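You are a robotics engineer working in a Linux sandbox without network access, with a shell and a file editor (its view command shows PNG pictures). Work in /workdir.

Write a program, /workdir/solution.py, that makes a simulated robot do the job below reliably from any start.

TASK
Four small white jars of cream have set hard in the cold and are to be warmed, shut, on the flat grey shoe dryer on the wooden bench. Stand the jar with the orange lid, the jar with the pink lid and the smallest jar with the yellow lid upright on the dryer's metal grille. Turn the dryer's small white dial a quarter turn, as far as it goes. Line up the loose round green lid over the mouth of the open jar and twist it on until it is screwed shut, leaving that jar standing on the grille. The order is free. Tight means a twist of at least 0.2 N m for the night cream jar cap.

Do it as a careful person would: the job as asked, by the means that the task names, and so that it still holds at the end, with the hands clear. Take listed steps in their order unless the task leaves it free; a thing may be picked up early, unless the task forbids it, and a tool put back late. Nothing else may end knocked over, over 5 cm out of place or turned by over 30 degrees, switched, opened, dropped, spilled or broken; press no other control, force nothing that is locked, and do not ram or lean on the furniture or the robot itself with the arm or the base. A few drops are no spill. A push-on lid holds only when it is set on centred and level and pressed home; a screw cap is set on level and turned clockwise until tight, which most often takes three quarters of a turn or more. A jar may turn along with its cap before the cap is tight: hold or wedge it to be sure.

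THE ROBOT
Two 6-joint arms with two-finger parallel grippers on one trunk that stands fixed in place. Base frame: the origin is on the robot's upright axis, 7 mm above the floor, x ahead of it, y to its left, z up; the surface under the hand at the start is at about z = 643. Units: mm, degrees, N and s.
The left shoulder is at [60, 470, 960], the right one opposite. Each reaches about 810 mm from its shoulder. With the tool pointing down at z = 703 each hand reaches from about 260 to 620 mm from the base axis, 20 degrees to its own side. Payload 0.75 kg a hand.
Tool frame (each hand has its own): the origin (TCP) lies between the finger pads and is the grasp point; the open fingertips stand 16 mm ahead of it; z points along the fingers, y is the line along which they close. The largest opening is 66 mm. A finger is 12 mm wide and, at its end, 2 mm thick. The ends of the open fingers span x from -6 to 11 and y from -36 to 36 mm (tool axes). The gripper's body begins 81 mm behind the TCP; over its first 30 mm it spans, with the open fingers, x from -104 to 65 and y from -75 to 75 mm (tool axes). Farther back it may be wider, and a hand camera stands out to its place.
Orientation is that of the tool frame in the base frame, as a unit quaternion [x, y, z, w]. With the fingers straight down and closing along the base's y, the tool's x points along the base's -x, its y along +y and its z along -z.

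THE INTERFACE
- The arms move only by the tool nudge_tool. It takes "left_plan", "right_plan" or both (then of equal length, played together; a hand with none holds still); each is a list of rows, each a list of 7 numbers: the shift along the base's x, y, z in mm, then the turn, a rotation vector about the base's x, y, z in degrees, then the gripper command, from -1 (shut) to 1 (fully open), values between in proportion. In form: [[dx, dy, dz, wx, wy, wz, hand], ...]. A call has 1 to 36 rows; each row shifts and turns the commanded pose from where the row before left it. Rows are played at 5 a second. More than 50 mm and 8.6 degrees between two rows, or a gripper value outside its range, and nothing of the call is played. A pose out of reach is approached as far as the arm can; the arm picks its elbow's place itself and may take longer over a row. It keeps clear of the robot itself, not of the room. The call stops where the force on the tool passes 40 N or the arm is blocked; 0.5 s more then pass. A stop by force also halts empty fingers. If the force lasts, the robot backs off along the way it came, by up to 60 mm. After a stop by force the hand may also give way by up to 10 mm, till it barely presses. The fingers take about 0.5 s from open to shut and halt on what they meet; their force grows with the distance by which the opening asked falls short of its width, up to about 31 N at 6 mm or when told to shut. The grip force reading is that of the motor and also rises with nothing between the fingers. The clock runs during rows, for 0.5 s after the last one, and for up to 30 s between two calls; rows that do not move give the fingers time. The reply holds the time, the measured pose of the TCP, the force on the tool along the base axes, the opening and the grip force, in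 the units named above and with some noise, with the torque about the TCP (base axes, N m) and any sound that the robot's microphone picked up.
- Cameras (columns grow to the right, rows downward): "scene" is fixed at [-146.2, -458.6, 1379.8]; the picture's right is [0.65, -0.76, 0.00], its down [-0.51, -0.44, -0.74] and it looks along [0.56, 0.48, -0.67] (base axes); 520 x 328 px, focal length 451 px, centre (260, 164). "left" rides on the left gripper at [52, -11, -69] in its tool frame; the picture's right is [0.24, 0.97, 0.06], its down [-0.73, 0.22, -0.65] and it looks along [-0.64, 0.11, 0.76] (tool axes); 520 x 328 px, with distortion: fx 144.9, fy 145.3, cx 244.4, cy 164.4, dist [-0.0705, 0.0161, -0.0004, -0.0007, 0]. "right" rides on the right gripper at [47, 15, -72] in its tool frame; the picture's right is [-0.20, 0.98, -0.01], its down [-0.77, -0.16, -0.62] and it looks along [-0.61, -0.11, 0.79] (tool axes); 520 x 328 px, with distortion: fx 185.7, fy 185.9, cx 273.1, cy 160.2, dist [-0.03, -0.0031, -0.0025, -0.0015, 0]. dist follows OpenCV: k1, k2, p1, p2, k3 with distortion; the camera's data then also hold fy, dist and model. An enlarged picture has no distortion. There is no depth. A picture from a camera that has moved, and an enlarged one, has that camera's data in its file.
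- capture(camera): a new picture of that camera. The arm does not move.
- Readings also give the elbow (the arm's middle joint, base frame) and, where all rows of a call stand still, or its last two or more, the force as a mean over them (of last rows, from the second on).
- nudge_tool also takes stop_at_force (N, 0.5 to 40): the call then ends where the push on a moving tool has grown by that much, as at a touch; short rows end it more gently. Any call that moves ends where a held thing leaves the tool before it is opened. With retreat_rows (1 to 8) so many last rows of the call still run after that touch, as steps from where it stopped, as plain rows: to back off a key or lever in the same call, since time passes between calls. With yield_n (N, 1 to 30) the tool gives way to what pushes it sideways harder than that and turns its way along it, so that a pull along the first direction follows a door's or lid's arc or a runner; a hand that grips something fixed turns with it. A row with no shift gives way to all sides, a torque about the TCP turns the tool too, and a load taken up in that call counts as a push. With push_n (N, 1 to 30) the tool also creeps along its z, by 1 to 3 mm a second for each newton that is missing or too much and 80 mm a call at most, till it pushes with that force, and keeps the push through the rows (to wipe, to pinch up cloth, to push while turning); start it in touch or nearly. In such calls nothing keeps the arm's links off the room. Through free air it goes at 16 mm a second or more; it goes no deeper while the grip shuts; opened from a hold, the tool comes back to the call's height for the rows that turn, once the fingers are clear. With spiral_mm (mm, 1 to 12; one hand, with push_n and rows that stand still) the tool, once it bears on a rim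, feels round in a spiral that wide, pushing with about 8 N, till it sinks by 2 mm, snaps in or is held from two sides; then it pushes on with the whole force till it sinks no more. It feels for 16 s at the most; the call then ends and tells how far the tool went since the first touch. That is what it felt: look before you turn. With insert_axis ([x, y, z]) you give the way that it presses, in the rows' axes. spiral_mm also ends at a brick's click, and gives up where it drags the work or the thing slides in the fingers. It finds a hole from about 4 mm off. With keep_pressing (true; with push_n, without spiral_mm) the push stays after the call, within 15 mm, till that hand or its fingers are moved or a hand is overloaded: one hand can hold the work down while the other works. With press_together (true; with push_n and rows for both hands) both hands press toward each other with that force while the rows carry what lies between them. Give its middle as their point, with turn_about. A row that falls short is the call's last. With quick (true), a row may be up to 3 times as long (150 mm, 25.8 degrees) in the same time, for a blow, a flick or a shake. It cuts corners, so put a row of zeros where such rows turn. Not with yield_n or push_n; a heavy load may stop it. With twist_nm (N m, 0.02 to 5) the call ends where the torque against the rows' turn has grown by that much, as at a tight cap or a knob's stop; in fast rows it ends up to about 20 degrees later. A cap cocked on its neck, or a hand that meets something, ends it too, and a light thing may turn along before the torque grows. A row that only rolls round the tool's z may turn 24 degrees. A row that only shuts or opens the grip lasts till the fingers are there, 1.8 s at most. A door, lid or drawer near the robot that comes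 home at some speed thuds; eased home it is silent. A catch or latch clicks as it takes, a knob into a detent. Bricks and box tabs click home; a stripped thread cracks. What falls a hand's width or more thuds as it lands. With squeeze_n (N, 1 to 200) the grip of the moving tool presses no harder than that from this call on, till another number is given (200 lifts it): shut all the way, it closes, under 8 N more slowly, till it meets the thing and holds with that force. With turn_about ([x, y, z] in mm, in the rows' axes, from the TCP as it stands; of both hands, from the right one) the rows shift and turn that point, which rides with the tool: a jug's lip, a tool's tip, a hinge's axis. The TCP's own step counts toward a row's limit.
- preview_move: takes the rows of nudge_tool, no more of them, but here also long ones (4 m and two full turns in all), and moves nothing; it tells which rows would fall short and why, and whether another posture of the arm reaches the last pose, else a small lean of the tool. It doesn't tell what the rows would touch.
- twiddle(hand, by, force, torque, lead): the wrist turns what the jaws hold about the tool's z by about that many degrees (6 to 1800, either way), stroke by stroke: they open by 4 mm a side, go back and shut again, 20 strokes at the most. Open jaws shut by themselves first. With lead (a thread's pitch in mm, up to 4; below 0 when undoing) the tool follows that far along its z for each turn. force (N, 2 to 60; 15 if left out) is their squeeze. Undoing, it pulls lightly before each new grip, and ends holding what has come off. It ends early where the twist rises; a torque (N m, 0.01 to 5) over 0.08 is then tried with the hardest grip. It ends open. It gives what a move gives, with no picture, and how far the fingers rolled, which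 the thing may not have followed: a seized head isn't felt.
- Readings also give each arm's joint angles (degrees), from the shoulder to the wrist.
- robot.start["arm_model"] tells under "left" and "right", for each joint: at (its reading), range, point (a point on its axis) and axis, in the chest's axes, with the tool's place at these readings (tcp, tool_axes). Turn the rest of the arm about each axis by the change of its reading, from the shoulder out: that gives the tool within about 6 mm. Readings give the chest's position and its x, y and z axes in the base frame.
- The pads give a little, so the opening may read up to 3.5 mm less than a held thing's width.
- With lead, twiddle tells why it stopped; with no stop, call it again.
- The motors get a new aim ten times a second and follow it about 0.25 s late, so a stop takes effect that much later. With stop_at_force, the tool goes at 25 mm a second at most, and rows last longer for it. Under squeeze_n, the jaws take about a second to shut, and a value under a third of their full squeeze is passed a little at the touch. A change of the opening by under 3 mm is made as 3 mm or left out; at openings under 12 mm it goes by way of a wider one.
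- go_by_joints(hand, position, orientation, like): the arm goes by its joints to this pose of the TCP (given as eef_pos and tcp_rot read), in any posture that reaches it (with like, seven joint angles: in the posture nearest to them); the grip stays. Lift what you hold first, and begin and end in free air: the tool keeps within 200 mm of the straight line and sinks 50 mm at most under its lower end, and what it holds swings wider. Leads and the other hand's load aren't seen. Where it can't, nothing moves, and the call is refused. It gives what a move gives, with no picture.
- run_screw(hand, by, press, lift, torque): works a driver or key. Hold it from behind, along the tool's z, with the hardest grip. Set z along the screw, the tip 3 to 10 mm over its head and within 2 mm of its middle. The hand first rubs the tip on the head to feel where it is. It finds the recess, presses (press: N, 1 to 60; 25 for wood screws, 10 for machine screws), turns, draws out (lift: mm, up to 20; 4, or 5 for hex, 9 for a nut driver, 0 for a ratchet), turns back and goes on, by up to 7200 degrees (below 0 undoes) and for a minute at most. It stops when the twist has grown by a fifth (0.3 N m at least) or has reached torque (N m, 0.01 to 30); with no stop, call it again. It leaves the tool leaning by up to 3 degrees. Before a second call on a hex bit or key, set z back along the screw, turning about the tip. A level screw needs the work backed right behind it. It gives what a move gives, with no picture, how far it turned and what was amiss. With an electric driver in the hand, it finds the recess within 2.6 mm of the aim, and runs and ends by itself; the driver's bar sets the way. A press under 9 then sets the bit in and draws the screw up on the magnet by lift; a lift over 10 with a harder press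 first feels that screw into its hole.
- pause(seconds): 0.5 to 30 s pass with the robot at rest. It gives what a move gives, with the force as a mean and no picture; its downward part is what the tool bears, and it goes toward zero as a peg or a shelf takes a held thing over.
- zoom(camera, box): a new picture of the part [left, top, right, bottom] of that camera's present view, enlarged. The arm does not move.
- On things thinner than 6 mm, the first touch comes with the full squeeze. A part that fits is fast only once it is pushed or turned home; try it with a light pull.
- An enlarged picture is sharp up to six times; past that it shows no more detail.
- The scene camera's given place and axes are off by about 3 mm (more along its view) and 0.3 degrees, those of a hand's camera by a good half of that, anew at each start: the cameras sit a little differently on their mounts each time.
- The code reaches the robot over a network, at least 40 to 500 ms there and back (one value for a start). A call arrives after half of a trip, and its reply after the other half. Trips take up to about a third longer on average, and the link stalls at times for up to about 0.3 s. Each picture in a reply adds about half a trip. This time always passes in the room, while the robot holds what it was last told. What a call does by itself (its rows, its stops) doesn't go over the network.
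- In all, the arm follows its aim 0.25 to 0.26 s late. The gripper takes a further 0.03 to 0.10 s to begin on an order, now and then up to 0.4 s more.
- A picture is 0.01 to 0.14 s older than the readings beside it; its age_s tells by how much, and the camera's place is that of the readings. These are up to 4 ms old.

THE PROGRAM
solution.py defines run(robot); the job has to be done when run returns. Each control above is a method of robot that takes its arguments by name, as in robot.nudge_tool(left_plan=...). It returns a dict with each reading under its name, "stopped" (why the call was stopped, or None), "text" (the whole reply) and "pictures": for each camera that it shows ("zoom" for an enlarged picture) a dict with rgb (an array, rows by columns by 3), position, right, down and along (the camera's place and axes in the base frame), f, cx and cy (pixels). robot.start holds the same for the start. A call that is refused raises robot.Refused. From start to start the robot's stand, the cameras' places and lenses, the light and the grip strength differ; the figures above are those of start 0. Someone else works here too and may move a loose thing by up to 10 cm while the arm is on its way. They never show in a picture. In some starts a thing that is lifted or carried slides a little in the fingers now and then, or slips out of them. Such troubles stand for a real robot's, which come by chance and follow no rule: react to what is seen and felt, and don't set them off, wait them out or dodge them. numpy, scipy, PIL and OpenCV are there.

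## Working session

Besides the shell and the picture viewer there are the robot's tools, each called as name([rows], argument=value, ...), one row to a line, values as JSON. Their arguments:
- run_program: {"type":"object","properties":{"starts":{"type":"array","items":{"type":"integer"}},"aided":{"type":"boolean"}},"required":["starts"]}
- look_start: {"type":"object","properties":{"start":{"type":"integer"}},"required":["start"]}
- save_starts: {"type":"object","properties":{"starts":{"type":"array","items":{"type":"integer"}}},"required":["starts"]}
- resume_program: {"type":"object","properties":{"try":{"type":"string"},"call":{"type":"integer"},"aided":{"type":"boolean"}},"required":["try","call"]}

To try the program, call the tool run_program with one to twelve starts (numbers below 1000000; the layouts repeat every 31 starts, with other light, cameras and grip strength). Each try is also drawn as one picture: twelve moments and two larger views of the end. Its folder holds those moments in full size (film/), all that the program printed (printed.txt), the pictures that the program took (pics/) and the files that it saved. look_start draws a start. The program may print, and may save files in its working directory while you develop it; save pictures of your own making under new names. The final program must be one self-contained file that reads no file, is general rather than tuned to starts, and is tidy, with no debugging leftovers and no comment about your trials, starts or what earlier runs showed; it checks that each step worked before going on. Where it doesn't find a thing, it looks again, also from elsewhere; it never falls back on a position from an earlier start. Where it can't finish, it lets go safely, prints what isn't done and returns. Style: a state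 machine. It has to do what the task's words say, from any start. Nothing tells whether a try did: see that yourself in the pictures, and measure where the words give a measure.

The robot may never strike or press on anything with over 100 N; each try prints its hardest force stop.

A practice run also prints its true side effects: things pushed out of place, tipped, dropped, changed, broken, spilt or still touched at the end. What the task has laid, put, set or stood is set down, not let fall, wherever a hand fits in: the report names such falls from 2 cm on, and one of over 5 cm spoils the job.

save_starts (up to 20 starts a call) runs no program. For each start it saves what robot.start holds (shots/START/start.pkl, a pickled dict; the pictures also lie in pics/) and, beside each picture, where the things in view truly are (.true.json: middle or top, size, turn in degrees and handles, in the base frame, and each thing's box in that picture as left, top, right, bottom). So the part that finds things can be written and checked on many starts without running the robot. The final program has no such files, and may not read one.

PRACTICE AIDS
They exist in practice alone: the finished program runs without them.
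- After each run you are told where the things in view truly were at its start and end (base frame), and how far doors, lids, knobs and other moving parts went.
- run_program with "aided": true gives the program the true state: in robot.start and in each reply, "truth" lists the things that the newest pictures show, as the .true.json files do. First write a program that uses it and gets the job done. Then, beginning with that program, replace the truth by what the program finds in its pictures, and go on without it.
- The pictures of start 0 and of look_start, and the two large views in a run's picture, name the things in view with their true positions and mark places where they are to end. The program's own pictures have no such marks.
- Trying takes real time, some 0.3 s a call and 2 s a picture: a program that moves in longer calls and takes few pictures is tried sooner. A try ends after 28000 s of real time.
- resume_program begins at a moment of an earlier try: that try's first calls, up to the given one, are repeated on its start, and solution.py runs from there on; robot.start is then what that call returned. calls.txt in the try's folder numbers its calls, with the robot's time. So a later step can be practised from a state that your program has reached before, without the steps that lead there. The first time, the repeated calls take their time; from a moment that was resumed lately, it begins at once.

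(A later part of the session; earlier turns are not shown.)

```bash
cd /workdir; wc -l src/*; cat src/c_job.py
```

```text
  560 src/a_vision.py
  336 src/b_arm.py
  732 src/c_job.py
   98 src/x_dev.py
 1726 total


# --------------------------------------------------------------------------- whereabouts

Sighting = namedtuple("Sighting", "thing top score")
LEAST_SCORE = 0.25
MEASURED = 10.0


def apart(a, b):
    return np.linalg.norm((a - b)[..., :2], axis=-1)


def overlap(a, b):
    """Whether two things are the same, or one is a part of the other."""
    return a is b or {a, b} in ({SHUT_JAR, LID}, {SHUT_JAR, OPEN_JAR})


def best_set(sightings):
    """The sightings that score most together, no two of them of one thing or at one place."""
    if not sightings:
        return []
    first, *rest = sightings
    others = [s for s in rest if not overlap(s.thing, first.thing) and apart(s.top, first.top) > 35.0]
    return max([first, *best_set(others)], best_set(rest), key=lambda chosen: sum(s.score - LEAST_SCORE for s in chosen))


class Places(dict):
    """For each thing that stands about, where its top most likely is."""

    def __init__(self):
        super().__init__()
        self.sightings, self.mistakes = [], []

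    def revise(self, outdated, new=()):
        self.sightings = [s for s in self.sightings if not outdated(s)] + list(new)
        self.clear()
        self.update({s.thing: s.top for s in best_set(self.sightings)})

    def accounts_for(self, thing):
        return any(overlap(thing, other) for other in self)

    def is_sure(self, thing):
        return any(overlap(thing, s.thing) and s.score == MEASURED for s in self.sightings)

    def sight(self, thing, tops, scores):
        """Take in a view's scores for the places of a thing, and keep its three best sightings."""
        for mistake in self.mistakes:
            scores = scores - 0.3 * (mistake.thing is thing) * (apart(tops, mistake.top) < 25.0)
        found = [Sighting(thing, tops[i], scores[i]) for i in np.flatnonzero(scores > LEAST_SCORE)]
        kept = []
        for s in sorted(found + [s for s in self.sightings if s.thing is thing], key=lambda s: -s.score):
            if len(kept) < 3 and all(apart(s.top, better.top) > 35.0 for better in kept):
                kept.append(s)
        self.revise(lambda s: s.thing is thing, kept)

    def fix(self, thing, top):
        """Take in a place that was measured from close by."""
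        self.revise(lambda s: overlap(s.thing, thing) or apart(s.top, top) <= 35.0, [Sighting(thing, top, MEASURED)])

    def take(self, thing):
        """Strike out the thing's place, and return it."""
        top = self[thing]
        self.revise(lambda s: s.thing is thing and apart(s.top, top) <= 35.0)
        return top

    def doubt(self, thing):
        """Strike out a place at which the thing was not found."""
        self.mistakes.append(Sighting(thing, self.take(thing), 0.0))


# ----------------------------------------------------------------------------------- job

Load = namedtuple("Load", "thing top axis origin")
Hold = namedtuple("Hold", "arm tilt anchor cost")
HAND = hand_points()
STRAIGHT = [(0, 0)]
LEANS = list(itertools.product((0, 8, 16, 20, 24, 28, 32, 36, 42, -10, -20, -30), (0, -10, 10, -20, 20)))
MOST_TRIES = 5
SCREW_STRETCH = 555.0  # from the shoulder to the wrist
LID_INSIDE = 26.0
ON_THREAD = 61.2  # height of the green lid's top where its thread begins
TIGHT = 0.2

SHUT_STEP = "screw the green lid on tight"
DIAL_STEP = "turn the dial as far as it goes"
JAR_STEPS = {f"stand {jar.name} on the grille": jar for jar in (ORANGE, YELLOW, PINK)}
STEPS = [SHUT_STEP, *JAR_STEPS, DIAL_STEP]


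class State(Enum):
    SURVEY = auto()
    CHOOSE = auto()
    FIND_LID = auto()
    BRING_NEAR = auto()
    TAKE_LID = auto()
    SET_LID = auto()
    SCREW = auto()
    TIGHTEN = auto()
    LOOSEN = auto()
    TAKE_LID_OFF = auto()
    PUT_BACK = auto()
    TAKE_JAR = auto()
    STAND_JAR = auto()
    TURN_DIAL = auto()
    INSPECT = auto()
    RECOVER = auto()
    FINISH = auto()
    END = auto()


def stance(point, anchor, yaw, tilt=DOWN):
    """The pose of the hand that has its anchor (in the tool's frame) at the point."""
    R = rot([0, 0, yaw]) @ tilt
    return Pose(point - R @ anchor, R)


def backed_off(pose, distance):
    return pose.moved(-distance * pose.R[:, 2])


def yaw_of(pose):
    return heading(pose.R[:, 1]) - 90.0


class Job:
    """The state machine. Each state is a method that returns the next state."""

    def __init__(self, robot):
        self.robot = robot
        readings = dict(robot.start)
        self.arms = [Arm(robot, name, readings) for name in ("left", "right")]
        self.scene_lens = View(readings["pictures"]["scene"])
        self.dryer = None
        self.arm = None
        self.load = None
        self.places = Places()
        self.home = None
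        self.twists = []
        self.step = None
        self.done = set()
        self.tries = Counter()

    def run(self):
        state = State.SURVEY
        while state is not State.END:
            try:
                state = getattr(self, state.name.lower())()
            except (Setback, self.robot.Refused) as trouble:
                print(f"{state.name}: {trouble}")
                self.tries[state] += 1
                state = self.after_setback(state)

    def after_setback(self, state):
        if state is State.FINISH:
            return State.END
        if state is State.SURVEY or state is State.RECOVER and self.load is not None:
            return state if self.tries[state] < MOST_TRIES else State.FINISH
        return State.CHOOSE if state is State.RECOVER else State.RECOVER

    # ------------------------------------------------------------------------ planning

    def cans(self, skip=None):
        """The things that may stand about, as (top, radius)."""
        doubted = [(s.thing, s.top) for s in self.places.mistakes if not self.places.is_sure(s.thing)]
        things = [(DIAL, self.dryer.apply(DIAL_TOP)), *self.places.items(), *doubted]
        return [(top, thing.radius) for thing, top in things if thing is not skip]

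    def shape(self):
        """Points on the working hand and on what it holds."""
        if self.load is None:
            return HAND
        thing, top, axis, _ = self.load
        return np.vstack([HAND, can_points(top, axis, thing.radius, thing.height)])

    def plan(self, holds, spots, skip=None, roll=0.0, lead=45.0):
        """The arm and pose that best bring a hold's anchor to a spot, clear of the room.

        Spots are (point, cost). Roll is the wanted yaw against the arm's heading, lead the way of approach.
        """
        options = []
        for hold, (spot, cost), turn in itertools.product(holds, spots, np.arange(-150.0, 151.0, 10.0)):
            pose = stance(spot, hold.anchor, hold.arm.azimuth(spot) + turn, hold.tilt)
            options.append((hold.cost + cost + 0.05 * abs(turn - roll) + hold.arm.strain(pose), hold.arm, pose))
        least, best = math.inf, None
        for cost, arm, pose in sorted(options, key=lambda option: option[0]):
            if cost >= least:
                break
            ends = [pose, backed_off(pose, lead)]
            gap = clearances(ends, HAND, self.dryer, self.cans(skip)).min()
            cost += np.interp(gap, [0.0, 7.0, 18.0], [90.0, 28.0, 0.0], left=math.inf)
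            if cost < least:
                cost += max(arm.cramp(end) for end in ends)
            if cost < least:
                least, best = cost, (arm, pose)
        if best is None:
            raise Setback("there is no clear way to bring a hand there")
        return best

    def plan_over(self, arms, spots, anchors, leans=LEANS, goals=(), **options):
        """Like plan, for an empty hand that leans as little as lets it reach one of the goals afterwards.

        The earlier anchors are preferred.
        """
        holds = []
        for arm, (lean, bank), (rank, anchor) in itertools.product(arms, leans, enumerate(anchors)):
            tilt = rot([bank, 0, 0]) @ rot([0, -lean, 0]) @ DOWN
            cost = 0.5 * abs(lean) + 2.5 * abs(bank) + 4.0 * (arm is not self.arm) + 25.0 * rank
            onward = min((0.5 * cost + arm.strain(stance(goal + UP * 100.0, anchor, arm.azimuth(goal), tilt))
                          for goal, cost in goals), default=0.0)
            holds.append(Hold(arm, tilt, anchor, cost + onward))
        return self.plan(holds, spots, **options)

    def free_spots(self, near, pull, skip=None):
        """Places on the grille with room round them; pull is the cost of each mm away from near."""
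        spots = self.dryer.apply(lattice(np.arange(-100.0, 101.0, 20.0), SLAT_V[1:-2] + 10.0, [0.0]))
        room = np.min([np.linalg.norm((spots - top)[:, :2], axis=1) - radius for top, radius in self.cans(skip)], 0)
        return [(spot, pull * apart(spot, near) + 0.1 * max(apart(spot, self.dryer.p) - 70.0, 0.0) + 0.5 * max(70.0 - gap, 0.0))
                for spot, gap in zip(spots, room) if gap > 45.0]

    def upright(self):
        """The hand's tilt at which its load is upright, and the load's foot in the tool's frame."""
        thing, top, axis, _ = self.load
        return rot(swing(DOWN @ axis, UP)) @ DOWN, top - axis * thing.height

    # -------------------------------------------------------------------------- moving

    def travel(self, goal):
        """Bring the working hand to a pose, over everything in its way but no higher than needed."""
        arm, start, shape = self.arm, self.arm.pose(), self.shape()
        ways = []
        for height in np.arange(min(start.p[2], goal.p[2]), 1050.0, 10.0):
            high = [pose.moved(UP * max(height - pose.p[2], 0.0)) for pose in (start, goal)]
            first, last = arm.chain.inverse(high[0], arm.joints()), arm.chain.posture(high[1])
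            if first is not None and last is not None:
                ways.append((clearances(arm.arc(first, last)[1], shape, self.dryer, self.cans()).min(), high, last))
                if ways[-1][0] > 20.0:
                    break
        gap, high, last = max(ways, key=lambda way: way[0], default=(0.0, None, None))
        if gap < 5.0:
            raise Setback("there is no clear way across")
        if high[0].p[2] > start.p[2]:
            arm.glide(high[0], step=15.0)
            arm.settle(high[0], 5.0)
        arm.sweep(last)
        arm.settle(high[1], 4.0)
        if high[1].p[2] > goal.p[2]:
            arm.glide(goal, step=15.0)
        arm.settle(goal, 2.0)

    def park(self, arm, nth=0):
        """Draw an arm back to where it hides least of the bench from the scene camera."""
        eye = self.scene_lens.pose.p
        sights = self.dryer.apply(lattice([-200, -100, 0, 100, 200, 300], [-120, 0, 100], [0])) - eye
        sights /= np.linalg.norm(sights, axis=1, keepdims=True)
        inward = -np.sign(arm.chain.shoulder[1])
        options = []
        for azimuth in inward * np.array([-25.0, 0.0, 30.0, 60.0, 90.0]):
            pose = stance(arm.chain.shoulder + rot([0, 0, azimuth]) @ [230.0, 0.0, 30.0], np.zeros(3), azimuth)
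            joints = arm.chain.links(arm.chain.posture(pose))[0]
            corners = np.vstack([joints[[1, 2, 4]], pose.p]) - eye
            body = np.vstack([np.linspace(a, b, 8) for a, b in zip(corners, corners[1:])])
            misses = np.linalg.norm(np.cross(body[:, None], sights), axis=-1).min(0)
            if clearances([pose], HAND, self.dryer, [])[0] > 10.0:
                options.append(((130.0 - misses).clip(0).sum() + abs(azimuth - arm.azimuth(arm.pose().p)), pose))
        if options:
            self.arm = arm
            self.travel(sorted(options, key=lambda option: option[0])[nth % len(options)][1])
        self.arm = None

    def use(self, arm):
        """Make this the working arm, with the other one out of its way."""
        if self.arm not in (None, arm):
            self.park(self.arm)
        self.arm = arm
        if arm.cast is None:
            self.calibrate()

    def grip(self, thing, arms, **options):
        """Close the fingers round the top of a thing."""
        grasp = self.hover(thing, arms, (10.5,) if thing is LID else (19.0, 10.0), **options)
        self.arm.glide(grasp, step=6.0)
        self.arm.settle(grasp, 1.5, tries=3)
        if not -6.5 < self.arm.set_opening(0.0, squeeze_n=200) - 2 * thing.radius < 2.0:
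            raise Setback(f"the fingers have not got {thing.name}")

    def lift(self, thing):
        """Take up the gripped thing as the load."""
        hand, top = self.arm.pose(), self.places.take(thing)
        self.load = Load(thing, hand.local(top) * [1, 0, 1], UP @ hand.R, top - UP * thing.height)
        self.arm.glide(hand.moved(UP * 20.0), step=8.0)
        self.check_load()

    def carry(self, thing, arms, spots):
        """Take a thing and stand it on one of the spots."""
        self.grip(thing, arms, goals=spots)
        self.lift(thing)
        self.stand(spots)

    def stand(self, spots):
        """Set the load down, upright, on one of the spots, and see that it stands there."""
        arm, thing = self.arm, self.load.thing
        tilt, foot = self.upright()
        pose = self.plan([Hold(arm, tilt, foot, 0.0)], [(spot + UP * 10.0, cost) for spot, cost in spots], lead=25.0)[1]
        spot, yaw = pose.apply(foot) - UP * 10.0, heading((pose.R @ tilt.T)[:, 0])
        self.travel(pose.moved(UP * 15.0))
        self.register()
        self.check_load()
        tilt, foot = self.upright()
        arm.settle(stance(spot + UP * 8.0, foot, yaw, tilt), 1.5)
        arm.lower(12.0, 30.0)
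        self.places.fix(thing, arm.pose().apply(self.load.top))
        self.let_go()
        if not self.measure(thing, 14.0):
            raise Setback(f"{thing.name} is not seen where it was set down")

    def let_go(self, distance=45.0):
        self.load = None
        self.arm.set_opening(FULL_OPENING)
        self.arm.glide(backed_off(self.arm.pose(), distance), step=12.0)

    # ------------------------------------------------------------------------- looking

    def read_scene(self):
        """Note where the scene camera shows the dryer and the things whose places are not known."""
        lens = self.scene_lens
        px = lens.project(self.dryer.apply(lattice([-260, 380], [-190, 170], [BENCH, 60])), lens.pose)
        view = zoom_on(self.robot, "scene", px, lens)
        prior = np.array([30.0, 30.0, 30.0, 0.1, 0.1, 10.0])
        fit = view and search_grille(view, self.dryer.inv() @ view.pose, np.zeros(3), prior, 0.0, 90.0)
        if not fit:
            return False
        camera = fit[0].moved([0.0, -SLAT_PITCH * miscount(view, fit[0]), 0.0])
        seen = view.pose @ camera.inv()
        if all(arm.cast is None for arm in self.arms):
            self.dryer = Pose(seen.p, rot([0, 0, heading(seen.R[:, 0])]))
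        self.note_things(view, self.dryer @ camera, colour_cast(view, camera))
        return True

    def standing_places(self, thing):
        """Where the top of the thing can be, and how unlikely each place is."""
< truncated lines 348-409 >
...e hand's camera agrees with its readings and with the lids in its view."""
        scores = [spot(view, camera, self.arm.cast, thing, cube(top, 3.0)).max()
                  for thing, top in self.places.items() if thing is not OPEN_JAR]
        hand = camera @ self.arm.mount.inv()
        return sum(score for score in scores if score > 0.3) - (apart(hand.p, self.arm.read_pose().p) / 22.0) ** 2

    def register(self):
        """Bring the hand's true pose up to date, if it is over the grille."""
        arm, hand = self.arm, self.dryer.inv() @ self.arm.pose()
        if abs(hand.p[0]) > 230.0:
            return
        view, prior = arm.capture(), np.array([2.0] * 3 + [0.5] * 3)
        guess = hand @ arm.mount
        for rough in (lambda: guess, lambda: place_slats(view, coarse_grille(view, guess, hand.p, 4.0), 8.0)):
            fit = fit_grille(view, rough(), hand.p, prior)
            seen = fit and fit[1] > 50 and fit[0] @ arm.mount.inv()
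            if seen and (np.abs(seen.p - hand.p) < [16.0, 9.0, 9.0]).all():
                arm.correct(self.dryer @ seen)
                return

    def measure(self, thing, reach):
        """Measure from close by where an upright thing is. False if it isn't within reach of its place."""
        arm, top, fit = self.arm, self.places[thing], None
        view = arm.zoom(top + lattice(*[[-thing.radius - reach, thing.radius + reach]] * 2, [-20.0, 5.0]))
        if view:
            tops = top + lattice(*[np.arange(-reach, reach + 0.1, 2.0)] * 2, [0.0])
            scores = spot(view, arm.camera(), arm.zoom_cast, thing, tops)
            if scores.max() > 0.2 and thing is OPEN_JAR:
                fit = fit_mouth(view, arm.camera(), tops[scores.argmax()])
            elif scores.max() > 0.2:
                fit = fit_lid(view, arm.camera(), thing, tops[scores.argmax()], UP, 4.5, 2.0)
        if fit and abs(fit[0][2] - top[2]) < 11.0:
            self.places.fix(thing, fit[0])
            return True
        self.places.doubt(thing)
        return False

    def hover(self, thing, arms, depths, **options):
        """Line the open hand up just short of a thing. Returns the pose with the fingertips at one of the depths."""
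        spare = UP * max(10.0 - thing.height + depths[0], 0.0)
        anchors = [FINGERTIP - UP * depth for depth in depths]
        for _ in range(5):
            top = self.find(thing)
            try:
                arm, pose = self.plan_over(arms, [(top + spare, 0.0)], anchors, skip=thing, **options)
            except Setback:
                if self.places.is_sure(thing):
                    raise
                self.places.doubt(thing)
                continue
            self.use(arm)
            pose = pose.moved(-spare)
            depth = FINGERTIP[2] - pose.local(top)[2]
            self.travel(backed_off(pose, 62.0))
            self.register()
            if not self.measure(thing, 30.0):
                arm.glide(backed_off(pose, 110.0))
                self.note_things(arm.capture(), arm.camera(), arm.cast)
                self.read_scene()
            elif apart(self.places[thing], top) < 8.0:
                arm.settle(backed_off(pose.moved(self.places[thing] - top), depth + 12.0), 1.5)
                if self.measure(thing, 8.0):
                    pose = pose.moved(self.places[thing] - top)
                    arm.settle(backed_off(pose, depth + 6.0))
                    return pose
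        raise Setback(f"{thing.name} is not where it seemed to be")

    def read_dial(self, top):
        """The middle of the dial's top, and how far it is turned from off."""
        view = self.arm.zoom(cube(top, 32.0))
        fit = view and fit_dial(view, self.arm.camera(), top)
        if not fit:
            raise Setback("the dial is not made out")
        return fit[0], wrap(90.0 - heading(fit[1] @ self.dryer.R))

    def check_load(self):
        """Make sure that the load is still in the fingers, and see how it sits there."""
        arm, hand, (thing, top, axis, origin) = self.arm, self.arm.pose(), self.load
        if arm.read("width") < 2 * thing.radius - 12.0:
            self.load = None
            raise Setback(f"{thing.name} has slipped out")
        if thing is OPEN_JAR:
            return
        view = arm.zoom(hand.apply(cube(top, thing.radius + 10.0)))
        fit = view and fit_lid(view, arm.camera(), thing, hand.apply(top), hand.R @ axis, 9.0, 10.0)
        if fit:
            tilted = np.linalg.norm(swing(axis, fit[1] @ hand.R)) > 3.0
            self.load = Load(thing, hand.local(fit[0]), fit[1] @ hand.R if tilted else axis, origin)

    def on_grille(self, thing):
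        u, v, z = self.dryer.local(self.places[thing])
        return abs(u) < 140.0 - thing.radius and abs(v) < 150.0 - thing.radius and abs(z - thing.height) < 6.0

    def lid_height(self):
        return self.dryer.local(self.places[SHUT_JAR])[2]

    # -------------------------------------------------------------------------- states

    def survey(self):
        view = View(self.robot.capture(camera="scene")["pictures"]["scene"])
        self.dryer = spot_dryer(view) or Pose([600.0, 0.0, GRILLE_HEIGHT], rot([0, 0, -90.0]))
        for arm in self.arms:
            self.park(arm, self.tries[State.SURVEY])
        if not self.read_scene():
            raise Setback("the dryer is not to be seen")
        return State.CHOOSE

    def choose(self):
        open_steps = [step for step in STEPS if step not in self.done and self.tries[step] < MOST_TRIES]
        if not open_steps:
            return State.INSPECT
        self.step = min(open_steps, key=lambda step: self.tries[step] // 2)
        self.tries[self.step] += 1
        return {SHUT_STEP: State.FIND_LID, DIAL_STEP: State.TURN_DIAL}.get(self.step, State.TAKE_JAR)

    def find_lid(self):
        """See whether the green lid lies loose or already sits on its jar."""
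        self.search(LID)
        return State.TIGHTEN if SHUT_JAR in self.places else State.BRING_NEAR

    def bring_near(self):
        """Move the open jar and its lid, if need be, to where one hand can stand upright over both."""
        lid = self.find(LID)
        arm = min(self.arms, key=lambda arm: apart(arm.chain.shoulder, lid))
        self.use(arm)

        def too_far(point):
            return arm.stretch(stance(np.r_[point[:2], self.dryer.p[2] + 70.0], np.zeros(3), 0.0)) - SCREW_STRETCH

        for thing in (OPEN_JAR, LID):
            top = self.find(thing)
            if too_far(top) > 0.0 or not self.on_grille(thing):
                spots = [(spot, cost + 2.0 * max(too_far(spot) + 20.0, 0.0)) for spot, cost in self.free_spots(top, 0.3, thing)]
                self.grip(thing, self.arms, goals=spots)
                if thing is OPEN_JAR and self.home is None:
                    self.home = self.places[thing]
                self.lift(thing)
                self.stand(spots)
        self.use(arm)
        return State.TAKE_LID

    def take_lid(self):
        self.grip(LID, [self.arm], leans=STRAIGHT)
        self.lift(LID)
        return State.SET_LID

    def set_lid(self):
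        """Hook the slanted lid behind the jar's neck, which centres the jar in it, and level it."""
        arm, mouth = self.arm, self.find(OPEN_JAR)
        yaw = arm.azimuth(mouth) + 90.0

        def hooked(way, slant, out, up):
            tilt, foot = self.upright()
            side = way * rot([0, 0, yaw])[:, 1]
            level = stance(mouth, foot, yaw, tilt)
            return level.moved(out * side + up * UP, slant * np.cross(UP, side), mouth + LID_INSIDE * side)

        def lookout(way):
            R = hooked(way, 10.0, 0.0, 0.0).R
            return Pose(mouth - R @ [22.0, -way * 66.0, 85.0], R)

        way = min((1.0, -1.0), key=lambda way: sum(arm.cramp(pose) + arm.strain(pose) - way
                                                   for pose in (lookout(way), hooked(way, 22.0, 8.0, 0.0))))
        self.travel(lookout(way))
        self.register()
        if not self.measure(OPEN_JAR, 30.0):
            raise Setback("the open jar is not where it was")
        mouth = self.places[OPEN_JAR]
        self.check_load()
        arm.glide(hooked(way, 22.0, 8.0, 18.0))
        arm.settle(hooked(way, 22.0, 8.0, 6.0), 1.5)
        self.register()
        arm.settle(hooked(way, 22.0, 8.0, -6.0), 1.2)
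        for waypoint in ((22.0, -5.0, -6.5), (15.0, -6.0, -7.0), (8.0, -7.0, -7.5), (3.0, -7.0, -8.0), (0.0, -6.0, -8.0)):
            arm.glide(hooked(way, *waypoint), step=2.0, turn_step=2.0)
        for force in (6.0, 10.0):
            arm.bear(force)
        self.register()
        self.check_load()
        if self.dryer.local(arm.pose().apply(self.load.top))[2] < ON_THREAD + 2.3:
            return State.SCREW
        self.tries[State.SET_LID] += 1
        if self.tries[State.SET_LID] % 4 == 3:
            raise Setback("the lid does not go over the neck")
        return State.SET_LID

    def turn_lid(self, turn):
        """Roll the gripped lid clockwise, bearing on it lightly so that the jar stays."""
        arm, start = self.arm, self.arm.pose()
        for _ in range(8):
            arm.bear(12.0 if start.p[2] - arm.pose().p[2] < 6.0 else 6.0, turn / 8)
        arm.bear(0.0)

    def screw(self):
        self.places.fix(SHUT_JAR, self.arm.pose().apply(self.load.top))
        self.load, self.twists = None, []
        self.turn_lid(240.0)
        self.let_go()
        return State.TIGHTEN

    def stroke(self, pose, turn):
        """Hold the jar down with the fingertips on its lid, and turn them step by step. Returns the twists."""
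        arm, twists, force = self.arm, [], 30.0 if len(self.twists) < 20 else 33.0
        arm.set_opening(46.0)
        arm.settle(pose.moved(UP * 2.0), 0.6, tries=5)
        try:
            arm.bear(10.0)
            posture, middle = arm.joints(), arm.pose().apply(FINGERTIP)
            for share in (0.65, 0.95):
                arm.bear(share * force, hold=posture)
            while len(twists) < 7 and apart(arm.pose().apply(FINGERTIP), middle) < 7.0:
                arm.bear(force, turn, posture)
                twists.append(arm.twist())
            for force in (0.0, -5.0):
                arm.bear(force)
        except Setback as trouble:
            print(f"a stroke ends early: {trouble}")
        arm.settle(pose.moved(UP * 14.0), 4.0)
        self.let_go(20.0)
        return twists

    def tighten(self):
        """Twist the lid, a stroke at a time, until it takes enough to drag the held-down jar round."""
        pose = self.hover(SHUT_JAR, self.arms, (0.0,), leans=STRAIGHT, roll=40.0)
        if self.lid_height() > ON_THREAD + 2.5:
            return State.TAKE_LID_OFF
        if len(self.twists) >= 10 and np.mean(self.twists[-10:]) >= TIGHT:
            print(f"the lid takes a twist of {np.mean(self.twists[-10:]):.2f} N m")
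            return State.PUT_BACK if self.lid_height() < SHUT_JAR.height + 2.2 else State.LOOSEN
        self.tries[State.TIGHTEN] += 1
        if self.tries[State.TIGHTEN] % 10 == 9:
            raise Setback("the lid is not surely tight")
        self.twists += self.stroke(pose, 12.0)[1:]
        return State.TIGHTEN

    def loosen(self):
        """Undo a lid that has bound before it was down, so that it can find its thread."""
        for _ in range(3):
            self.stroke(self.hover(SHUT_JAR, self.arms, (0.0,), leans=STRAIGHT, roll=-40.0), -12.0)
        self.twists = []
        return State.TIGHTEN

    def take_lid_off(self):
        """Take a lid that lies askew on the jar off again."""
        self.places.fix(LID, self.places[SHUT_JAR])
        self.grip(LID, [self.arm], leans=STRAIGHT, roll=-120.0)
        top = self.places[LID]
        self.turn_lid(-210.0)
        self.lift(LID)
        self.places.fix(OPEN_JAR, np.r_[top[:2], self.dryer.p[2] + OPEN_JAR.height])
        self.stand(self.free_spots(top, 0.1))
        raise Setback("the lid lay askew on the jar")

    def put_back(self):
        """Return the shut jar to where it was taken from, and see that it is on the grille."""
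        top = self.places[SHUT_JAR]
        home = top if self.home is None else self.home
        if apart(top, home) > 35.0 or not self.on_grille(SHUT_JAR):
            self.carry(SHUT_JAR, self.arms, self.free_spots(home, 2.0, SHUT_JAR))
        self.done.add(self.step)
        return State.CHOOSE

    def take_jar(self):
        jar = JAR_STEPS[self.step]
        self.grip(jar, self.arms, goals=self.free_spots(self.find(jar), 0.05, jar))
        self.lift(jar)
        return State.STAND_JAR

    def stand_jar(self):
        jar = self.load.thing
        self.stand(self.free_spots(self.load.origin, 0.05))
        if not self.on_grille(jar):
            raise Setback(f"{jar.name} does not stand on the grille")
        self.done.add(self.step)
        return State.CHOOSE

    def turn_dial(self):
        top = self.dryer.apply(DIAL_TOP)
        anchor = FINGERTIP - 11.0 * UP
        arm, pose = self.plan_over(self.arms, [(top, 0.0)], [anchor], leans=STRAIGHT, skip=DIAL, roll=60.0)
        self.use(arm)
        self.travel(backed_off(pose, 45.0))
        self.register()
        top, angle = self.read_dial(top)
        pose = stance(top, anchor, yaw_of(pose))
        arm.settle(backed_off(pose, 18.0))
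        arm.settle(pose, 1.2, tries=4)
        width = arm.set_opening(0.0, squeeze_n=14)
        if abs(width - 2 * DIAL.radius) > 6.0:
            raise Setback("the fingers have not got the dial")
        top = arm.pose().apply(anchor)
        turns = np.arange(3.0, 90.0 - angle + 19.0, 3.0)
        arm.follow(arm.line([stance(top, anchor, yaw_of(pose) - turn) for turn in turns]), twist_nm=0.35)
        self.let_go()
        self.travel(backed_off(pose, 45.0))
        angle = self.read_dial(top)[1]
        print(f"the dial stands at {angle:.0f} degrees")
        if not 89.0 - self.tries[DIAL_STEP] < angle < 100.0:
            raise Setback("the dial has not gone all the way")
        self.done.add(self.step)
        return State.CHOOSE

    def inspect(self):
        return State.FINISH

    def recover(self):
        """Empty the hand: what it holds goes back to where it was taken from, or onto the grille."""
        if self.load is not None:
            self.check_load()
            origin = self.load.origin
            self.stand([(origin, 20.0 * self.tries[State.RECOVER] - 30.0), *self.free_spots(origin, 0.05)])
        elif self.arm is not None:
            gap = clearances([self.arm.pose()], HAND, self.dryer, self.cans())[0]
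            self.let_go(45.0 if gap < 15.0 else 0.0)
        return State.CHOOSE

    def finish(self):
        for step in STEPS:
            if step not in self.done:
                print(f"Not done: {step}")
        if self.load is not None:
            self.arm.lower(8.0, 200.0)
            self.let_go()
        if self.arm is not None:
            self.park(self.arm)
        return State.END


def run(robot):
    Job(robot).run()
```

```bash
cd /workdir; sed -n 345,412p src/c_job.py; cat src/b_arm.py
```

```text
        possible = ~on_dryer | (places[:, 0] < 150.0 - 0.8 * thing.radius)
        doubt = 0.25 * (on_dryer == (thing in JAR_STEPS.values()))
        return self.dryer.apply(places[possible]), doubt[possible]

    def note_things(self, view, camera, cast):
        """Note where a view seems to show the things that are neither held nor measured."""
        for thing in THINGS:
            if not self.places.is_sure(thing) and not (self.load and overlap(thing, self.load.thing)):
                tops, doubt = self.standing_places(thing)
                self.places.sight(thing, tops, spot(view, camera, cast, thing, tops) - doubt)

    def search(self, thing):
        """Look for a thing as long as it is missing: with the scene camera, then from over the bench."""
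        if not self.places.accounts_for(thing):
            if self.arm is not None and self.load is None:
                self.park(self.arm)
            self.read_scene()
        lookouts = [(300, -70, BENCH), (-200, -70, BENCH), (0, -60, 0), (320, 60, BENCH), (-200, 70, BENCH), (0, 70, 0)]
        for lookout in self.dryer.apply(lookouts):
            if self.places.accounts_for(thing):
                break
            try:
                arm, pose = self.plan_over([self.arm] if self.load else self.arms, [(lookout, 0.0)],
                                           [(-40.0, 0.0, 190.0)], lead=0.0)
            except Setback:
                continue
            self.use(arm)
            self.travel(pose)
            self.note_things(arm.capture(), arm.camera(), arm.cast)

    def find(self, thing):
        """The rough place of a thing's top."""
        self.search(thing)
        if thing not in self.places:
            self.places.mistakes.clear()
            raise Setback(f"{thing.name} is not to be seen")
        return self.places[thing]

    def calibrate(self):
        """Learn how the working hand's camera sits and where the hand truly is, over the grille."""
        arm = self.arm
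        spots = [(self.dryer.apply([u, v, 0.0]), 0.1 * math.hypot(u, v + 20)) for u in (-60, 0, 60) for v in (-70, -20)]
        for roll in (0.0, 50.0, -50.0, 100.0):
            self.travel(self.plan_over([arm], spots, [(-42.0, 0.0, 110.0)], roll=roll, lead=0.0)[1])
            close = arm.zoom(arm.pose().apply(lattice([-14, 20], [-48, 48], [-8, 22])))
            mount = close and fit_mount(close, arm.read_pose().inv() @ close.pose, float(arm.read("width")))
            if not mount:
                continue
            arm.mount, view, hand = mount, arm.capture(), self.dryer.inv() @ arm.pose()
            fit = search_grille(view, hand @ mount, hand.p, np.array([20.0] * 3 + [4.0] * 3), 8.0, 40.0)
            if fit and fit[1] > 80 and fit[2] > 4:
                arm.cast, arm.zoom_cast = colour_cast(view, fit[0]), colour_cast(close, fit[0])
                cameras = [self.dryer @ fit[0].moved([0.0, SLAT_PITCH * slats, 0.0]) for slats in range(-2, 3)]
                arm.correct(max(cameras, key=lambda camera: self.agreement(view, camera)) @ mount.inv())
                return
        raise Setback("the hand's camera does not make out the fingers and the grille")

    def agreement(self, view, camera):
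        """How well a pose of the hand's camera agrees with its readings and with the lids in its view."""
        scores = [spot(view, camera, self.arm.cast, thing, cube(top, 3.0)).max()
                  for thing, top in self.places.items() if thing is not OPEN_JAR]
        hand = camera @ self.arm.mount.inv()
        return sum(score for score in scores if score > 0.3) - (apart(hand.p, self.arm.read_pose().p) / 22.0) ** 2

    def register(self):
        """Bring the hand's true pose up to date, if it is over the grille."""
        arm, hand = self.arm, self.dryer.inv() @ self.arm.pose()
        if abs(hand.p[0]) > 230.0:


# ---------------------------------------------------------------------------------- arms

POSE_WEIGHTS = np.array([1.0, 1.0, 1.0, 4.0, 4.0, 4.0])


class Setback(Exception):
    """A step did not go as planned."""


def pose_miss(target, pose):
    """The shift and the turn from a pose to a target, weighted to be of like size."""
    return np.r_[target.p - pose.p, rotvec(target.R @ pose.R.T)] * POSE_WEIGHTS


class Chain:
    """Forward and inverse kinematics of one arm, in the base frame."""

    def __init__(self, model, chest):
        self.used = [i for i, axis in enumerate(model["axis"]) if np.linalg.norm(axis) > 0.5]
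        self.at = np.array(model["at"], float)[self.used]
        self.limits = np.array(model["range"], float)[self.used]
        self.points = chest.apply(np.array(model["point"])[self.used])
        self.axes = np.array([unit(chest.R @ model["axis"][i]) for i in self.used])
        axes = Rotation.from_matrix(np.array(model["tool_axes"]).T).as_matrix()
        self.tool = chest @ Pose(model["tcp"], axes)
        self.shoulder = self.points[1]
        self.wrist = self.tool.local(self.points[4])

    def adjusted(self, offsets, frame):
        """This chain with offsets added to its joints' readings, and moved as a whole."""
        chain = copy.copy(self)
        chain.at, chain.points, chain.axes = self.at - offsets, frame.apply(self.points), self.axes @ frame.R.T
        chain.tool, chain.shoulder = frame @ self.tool, chain.points[1]
        return chain

    def links(self, q):
        """A point on each joint's axis, the axes, and the tool's pose."""
        R, p = np.eye(3), np.zeros(3)
        points, axes = np.empty((6, 3)), np.empty((6, 3))
        for i, turn in enumerate(rot(self.axes * (q - self.at)[:, None])):
            points[i], axes[i] = R @ self.points[i] + p, R @ self.axes[i]
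            R = R @ turn
            p = points[i] - R @ self.points[i]
        return points, axes, Pose(p, R) @ self.tool

    def forward(self, q):
        """The tool's pose and the Jacobian (mm and degrees for each degree)."""
        points, axes, tool = self.links(q)
        return tool, np.vstack([np.radians(np.cross(axes, tool.p - points)).T, axes.T])

    def inverse(self, target, q):
        """Joint angles near q that give the target, or None where there are none."""
        for _ in range(40):
            tool, J = self.forward(q)
            miss = pose_miss(target, tool)
            if np.abs(miss).max() < 0.02:
                return q
            J = J * POSE_WEIGHTS[:, None]
            step = np.linalg.solve(J.T @ J + 0.01 * np.eye(6), J.T @ miss)
            q = q + step * min(1.0, 25.0 / np.abs(step).max())
        return None

    def margin(self, q):
        """How far the joints are from their limits, and the wrist from flipping."""
        return min(*(q - self.limits[:, 0]), *(self.limits[:, 1] - q), q[4] / 4 - 1.0, (80.0 - abs(q[3])) / 4)

    def posture(self, target):
        """The elbow-up joint angles for the target, if they are within their limits."""
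        q = self.at.copy()
        q[0] += self.axes[0, 2] * wrap(heading(target.p - self.shoulder) - heading(self.tool.p - self.shoulder))
        tool = self.forward(q)[0]
        roll = rotvec((rot(swing(tool.R[:, 2], target.R[:, 2])) @ tool.R).T @ target.R)[2]
        q[5] += roll * (self.axes[5] @ self.tool.R[:, 2])
        q = self.inverse(target, q)
        return wrap(q) if q is not None and self.margin(wrap(q)) > 0 else None


class Arm:
    """One arm: its readings, its true pose, and moves that allow for its soft joints.

    Its model gives poses as they are read and commanded, its chain as they truly are.
    """

    def __init__(self, robot, name, readings):
        self.robot, self.name, self.readings = robot, name, readings
        chest = Pose(readings["chest position"], np.array(readings["chest axes"]).T)
        self.model = self.chain = Chain(readings["arm_model"][name], chest)
        self.fixes = []
        read = self.read_pose()
        self.aim = read.moved(turn=swing(read.R[:, 2], -UP))
        self.lag, self.trim = np.zeros(6), np.zeros(6)
        self.opening = FULL_OPENING
        self.lens = View(readings["pictures"][name])
        self.mount = read.inv() @ self.lens.pose
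        self.cast = self.zoom_cast = None

    def read(self, key):
        return np.array(self.readings[f"{self.name}_{key}"], float)

    def read_pose(self):
        return Pose(self.read("eef_pos"), Rotation.from_quat(self.read("tcp_rot")).as_matrix())

    def joints(self):
        measured = self.read("joint angles")[self.model.used]
        fitted = self.model.inverse(self.read_pose(), measured)
        return measured if fitted is None else fitted

    def aimed_joints(self):
        """The joint angles that the motors strive for."""
        q = self.joints()
        aimed = self.model.inverse(self.aim, q)
        if aimed is None or np.abs(aimed - q).max() > 9.0:
            aimed = q + self.lag
            self.aim = self.model.forward(aimed)[0]
        return aimed

    def twist(self):
        """The torque with which the tool turns something clockwise."""
        return float(-self.read("moment") @ self.read_pose().R[:, 2])

    def pose(self):
        """Where the tool truly is, as far as the camera has told."""
        return self.chain.forward(self.joints())[0]

    def camera(self):
        return self.pose() @ self.mount

    def correct(self, pose):
        """Take in a true pose of the tool, and learn the joints' errors from all such poses."""
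        self.fixes = [(self.joints(), pose), *self.fixes[:19]]

        def chain(x):
            return self.model.adjusted(x[:6], Pose(np.zeros(3), np.eye(3)).moved(x[6:9], UP * x[9], pose.p))

        def residuals(x):
            trial = chain(x)
            misses = [pose_miss(seen, trial.forward(q)[0]) for q, seen in self.fixes]
            return np.r_[soften(np.ravel(misses), 1.5), x / np.r_[JOINT_ERROR, 5.0, 7.0, 6.0, 0.6]]

        learnt = chain(least_squares(residuals, np.zeros(10), max_nfev=8, method="dogbox", x_scale=20.0).x)
        self.chain = learnt.adjusted(0.0, pose @ learnt.forward(self.fixes[0][0])[0].inv())

    def azimuth(self, point):
        return heading(point - self.chain.shoulder)

    def stretch(self, pose):
        """How far the wrist is from the shoulder at a true pose."""
        return np.linalg.norm(pose.apply(self.chain.wrist) - self.chain.shoulder)

    def cramp(self, pose):
        """The cost of bringing the joints so near to their limits."""
        q = self.chain.posture(pose)
        return math.inf if q is None else max(6.0 - self.chain.margin(q), 0.0) ** 2

    def strain(self, pose):
        """The cost of reaching so far."""
        stretch = self.stretch(pose)
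        return 0.4 * max(stretch - 545.0, 0.0) if stretch < 595.0 else math.inf

    def play(self, rows, **options):
        """Play rows of shift and turn with the present opening. Returns why they stopped, or None."""
        grip = 2 * self.opening / FULL_OPENING - 1
        for i in range(0, len(rows), 36):
            plan = [[float(x) for x in row] + [grip] for row in rows[i:i + 36]]
            reply = self.robot.nudge_tool(**{f"{self.name}_plan": plan}, **options)
            self.readings.update(reply)
            if reply["stopped"]:
                self.aim, self.lag = self.read_pose(), np.zeros(6)
                return reply["stopped"]
            for row in plan:
                self.aim = self.aim.moved(row[:3], row[3:6])
        return None

    def set_opening(self, opening, **options):
        """Move the fingers; returns the opening that they come to."""
        self.opening = opening
        self.play([np.zeros(6)] * 6, **options)
        return float(self.read("width"))

    def aim_through(self, start, postures, step, **options):
        """Move the aim from one set of joint angles through the others."""
        rows, command = [], self.model.forward(start)[0]
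        for q in postures:
            pose = self.model.forward(q)[0]
            row = np.r_[pose.p - command.p, rotvec(pose.R @ command.R.T)]
            parts = int(max(np.linalg.norm(row[:3]) / step, np.linalg.norm(row[3:]) / 8.5)) + 1
            rows += [row / parts] * parts
            command = pose
        return self.play(rows, **options)

    def follow(self, postures, **options):
        """Pass through postures in free air, taking up the joints' play wherever they reverse."""
        anchor, aims = self.joints(), []
        start = self.aimed_joints()
        sag = start - anchor - self.lag
        for q in postures:
            moving = np.abs(q - anchor) > 0.08
            self.lag = np.where(moving, np.sign(q - anchor) * JOINT_PLAY, self.lag)
            anchor = np.where(moving, q, anchor)
            aims.append(q + sag + self.lag)
        return self.aim_through(start, aims, 49.0, **options)

    def line(self, poses):
        """The postures for a row of true poses, each near the one before."""
        postures = [self.joints()]
        for pose in poses:
            postures.append(self.chain.inverse(pose, postures[-1]))
            if postures[-1] is None:
                raise Setback("a pose is out of reach")
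        return postures[1:]

    def glide(self, target, step=25.0, turn_step=8.0):
        """Go along a straight line to a true pose."""
        start = self.pose()
        shift, turn = target.p - start.p, rotvec(target.R @ start.R.T)
        count = int(max(np.linalg.norm(shift) / step, np.linalg.norm(turn) / turn_step)) + 1
        stopped = self.follow(self.line([start.moved(shift * k / count, turn * k / count) for k in range(1, count + 1)]))
        if stopped:
            raise Setback(stopped)

    def arc(self, first, last, step=30.0):
        """Postures between two others, and the tool's true poses at them."""
        a, b = self.chain.forward(first)[0], self.chain.forward(last)[0]
        count = int(max(np.linalg.norm(a.p - b.p) / step, np.abs(last - first).max() / 7.0)) + 1
        postures = np.linspace(first, last, count + 1)
        return postures, [self.chain.forward(q)[0] for q in postures]

    def sweep(self, goal):
        """Go by the joints to a posture, in legs short enough for the sag not to add up."""
        postures, poses = self.arc(self.joints(), goal)
        legs = int(np.linalg.norm(poses[-1].p - poses[0].p) / 150.0) + 1
        for leg in np.array_split(postures[1:], legs):
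            stopped = self.follow(leg)
            if stopped:
                raise Setback(stopped)

    def settle(self, target, within=1.0, tries=7):
        """Take up what is left of the way to a true pose."""
        for _ in range(tries):
            now = self.pose()
            miss = now.p - target.p
            if max(np.linalg.norm(miss[:2]), abs(miss[2]), np.linalg.norm(rotvec(now.R @ target.R.T))) < within:
                break
            self.glide(target, step=6.0)
        if np.linalg.norm(self.pose().p - target.p) > within + 4.0:
            raise Setback("the hand does not get to its place")

    def lower(self, first, most):
        """Go straight down, by first and then in short steps, until something bears the hand."""
        start = self.pose()
        for depth in np.arange(first, most, 4.0):
            self.glide(start.moved(-UP * depth), step=3.0)
            if self.pose().p[2] > start.p[2] - depth + 3.0:
                break

    def bear(self, force, turn=0.0, hold=None):
        """Bring the push nearer to so many newtons straight down, and roll the hand clockwise by turn.

        The joints that do not push are steered toward the posture hold.
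        """
        q, start = self.joints(), self.aimed_joints()
        lack = (UP * force - self.read("force")) * [0.12, 0.12, 0.7]
        change = -JOINT_GIVE * (lack @ np.degrees(self.chain.forward(q)[1][:3])) / 1000
        if hold is not None:
            trim = 0.8 * self.trim + 0.35 * (hold - q) * (JOINT_GIVE == 0)
            change, self.trim = change + trim - self.trim, trim
        else:
            self.trim = np.zeros(6)
        change[5] = turn * (self.chain.axes[5] @ self.chain.tool.R[:, 2])
        self.lag = np.zeros(6)
        stopped = self.aim_through(start, np.linspace(start, start + change, 6)[1:], 5.0)
        if stopped:
            raise Setback(stopped)

    def capture(self):
        return View(self.robot.capture(camera=self.name)["pictures"][self.name])

    def zoom(self, points):
        return zoom_on(self.robot, self.name, self.lens.project(points, self.camera()), self.lens)


def zoom_on(robot, name, px, lens):
    """An enlarged view of the part of a camera's picture round these pixels; None if they are out of it."""
    px = px[np.isfinite(px).all(1)]
    if len(px) == 0:
        return None
    size = [lens.width, lens.height]
    low, high = np.clip(px.min(0) - 4, 0, size).astype(int), np.clip(px.max(0) + 4, 0, size).astype(int)
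    if (high - low).min() < 16:
        return None
    return View(robot.zoom(camera=name, box=[int(x) for x in (*low, *high)])["pictures"]["zoom"])


# ----------------------------------------------------------------------------- clearance


def box_points(low, high, step=14.0):
    """Points all over the faces of a box."""
    spans = [np.linspace(a, b, int((b - a) / step) + 2) for a, b in zip(low, high)]
    points = np.stack(np.meshgrid(*spans), -1).reshape(-1, 3)
    return points[((points == low) | (points == high)).any(1)]


def hand_points():
    """Points on the open hand, in the tool's frame."""
    z = np.arange(FINGERTIP[2], -75.0, -7.0)
    edges = [np.interp(-z, [-16, 30, 47, 75], values) for values in FINGER_EDGES]
    fingers = [np.column_stack([x, side * y, z]) for x in edges[:2] for y in edges[2:] for side in (-1, 1)]
    return np.vstack(fingers + [box_points(low, high, 20.0) for low, high in HAND_BOXES])


def can_points(top, axis, radius, height):
    """Points round the side of a round thing."""
    rim = radius * circle(axis, 12)
    return np.vstack([top - axis * depth + rim for depth in np.linspace(0, height, 4)])


def box_gap(points, low, high):
    outside = np.maximum(low - points, points - np.array(high))
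    return np.linalg.norm(outside.clip(0), axis=-1) + outside.max(-1).clip(None, 0)


def can_gap(points, top, radius):
    outside = np.stack([np.linalg.norm((points - top)[..., :2], axis=-1) - radius, points[..., 2] - top[2]], -1)
    return np.linalg.norm(outside.clip(0), axis=-1) + outside.max(-1).clip(None, 0)


def clearances(poses, shape, dryer, cans):
    """For each pose of the hand, the least gap between its shape and the room."""
    points = np.array([pose.apply(shape) for pose in poses], np.float32)
    local = dryer.local(points).astype(np.float32)
    gaps = [box_gap(points, *PLATFORM)] + [box_gap(local, *box) for box in FIXTURES]
    gaps += [can_gap(points, top, radius) for top, radius in cans]
    return np.min([gap.min(1) for gap in gaps], 0)
```

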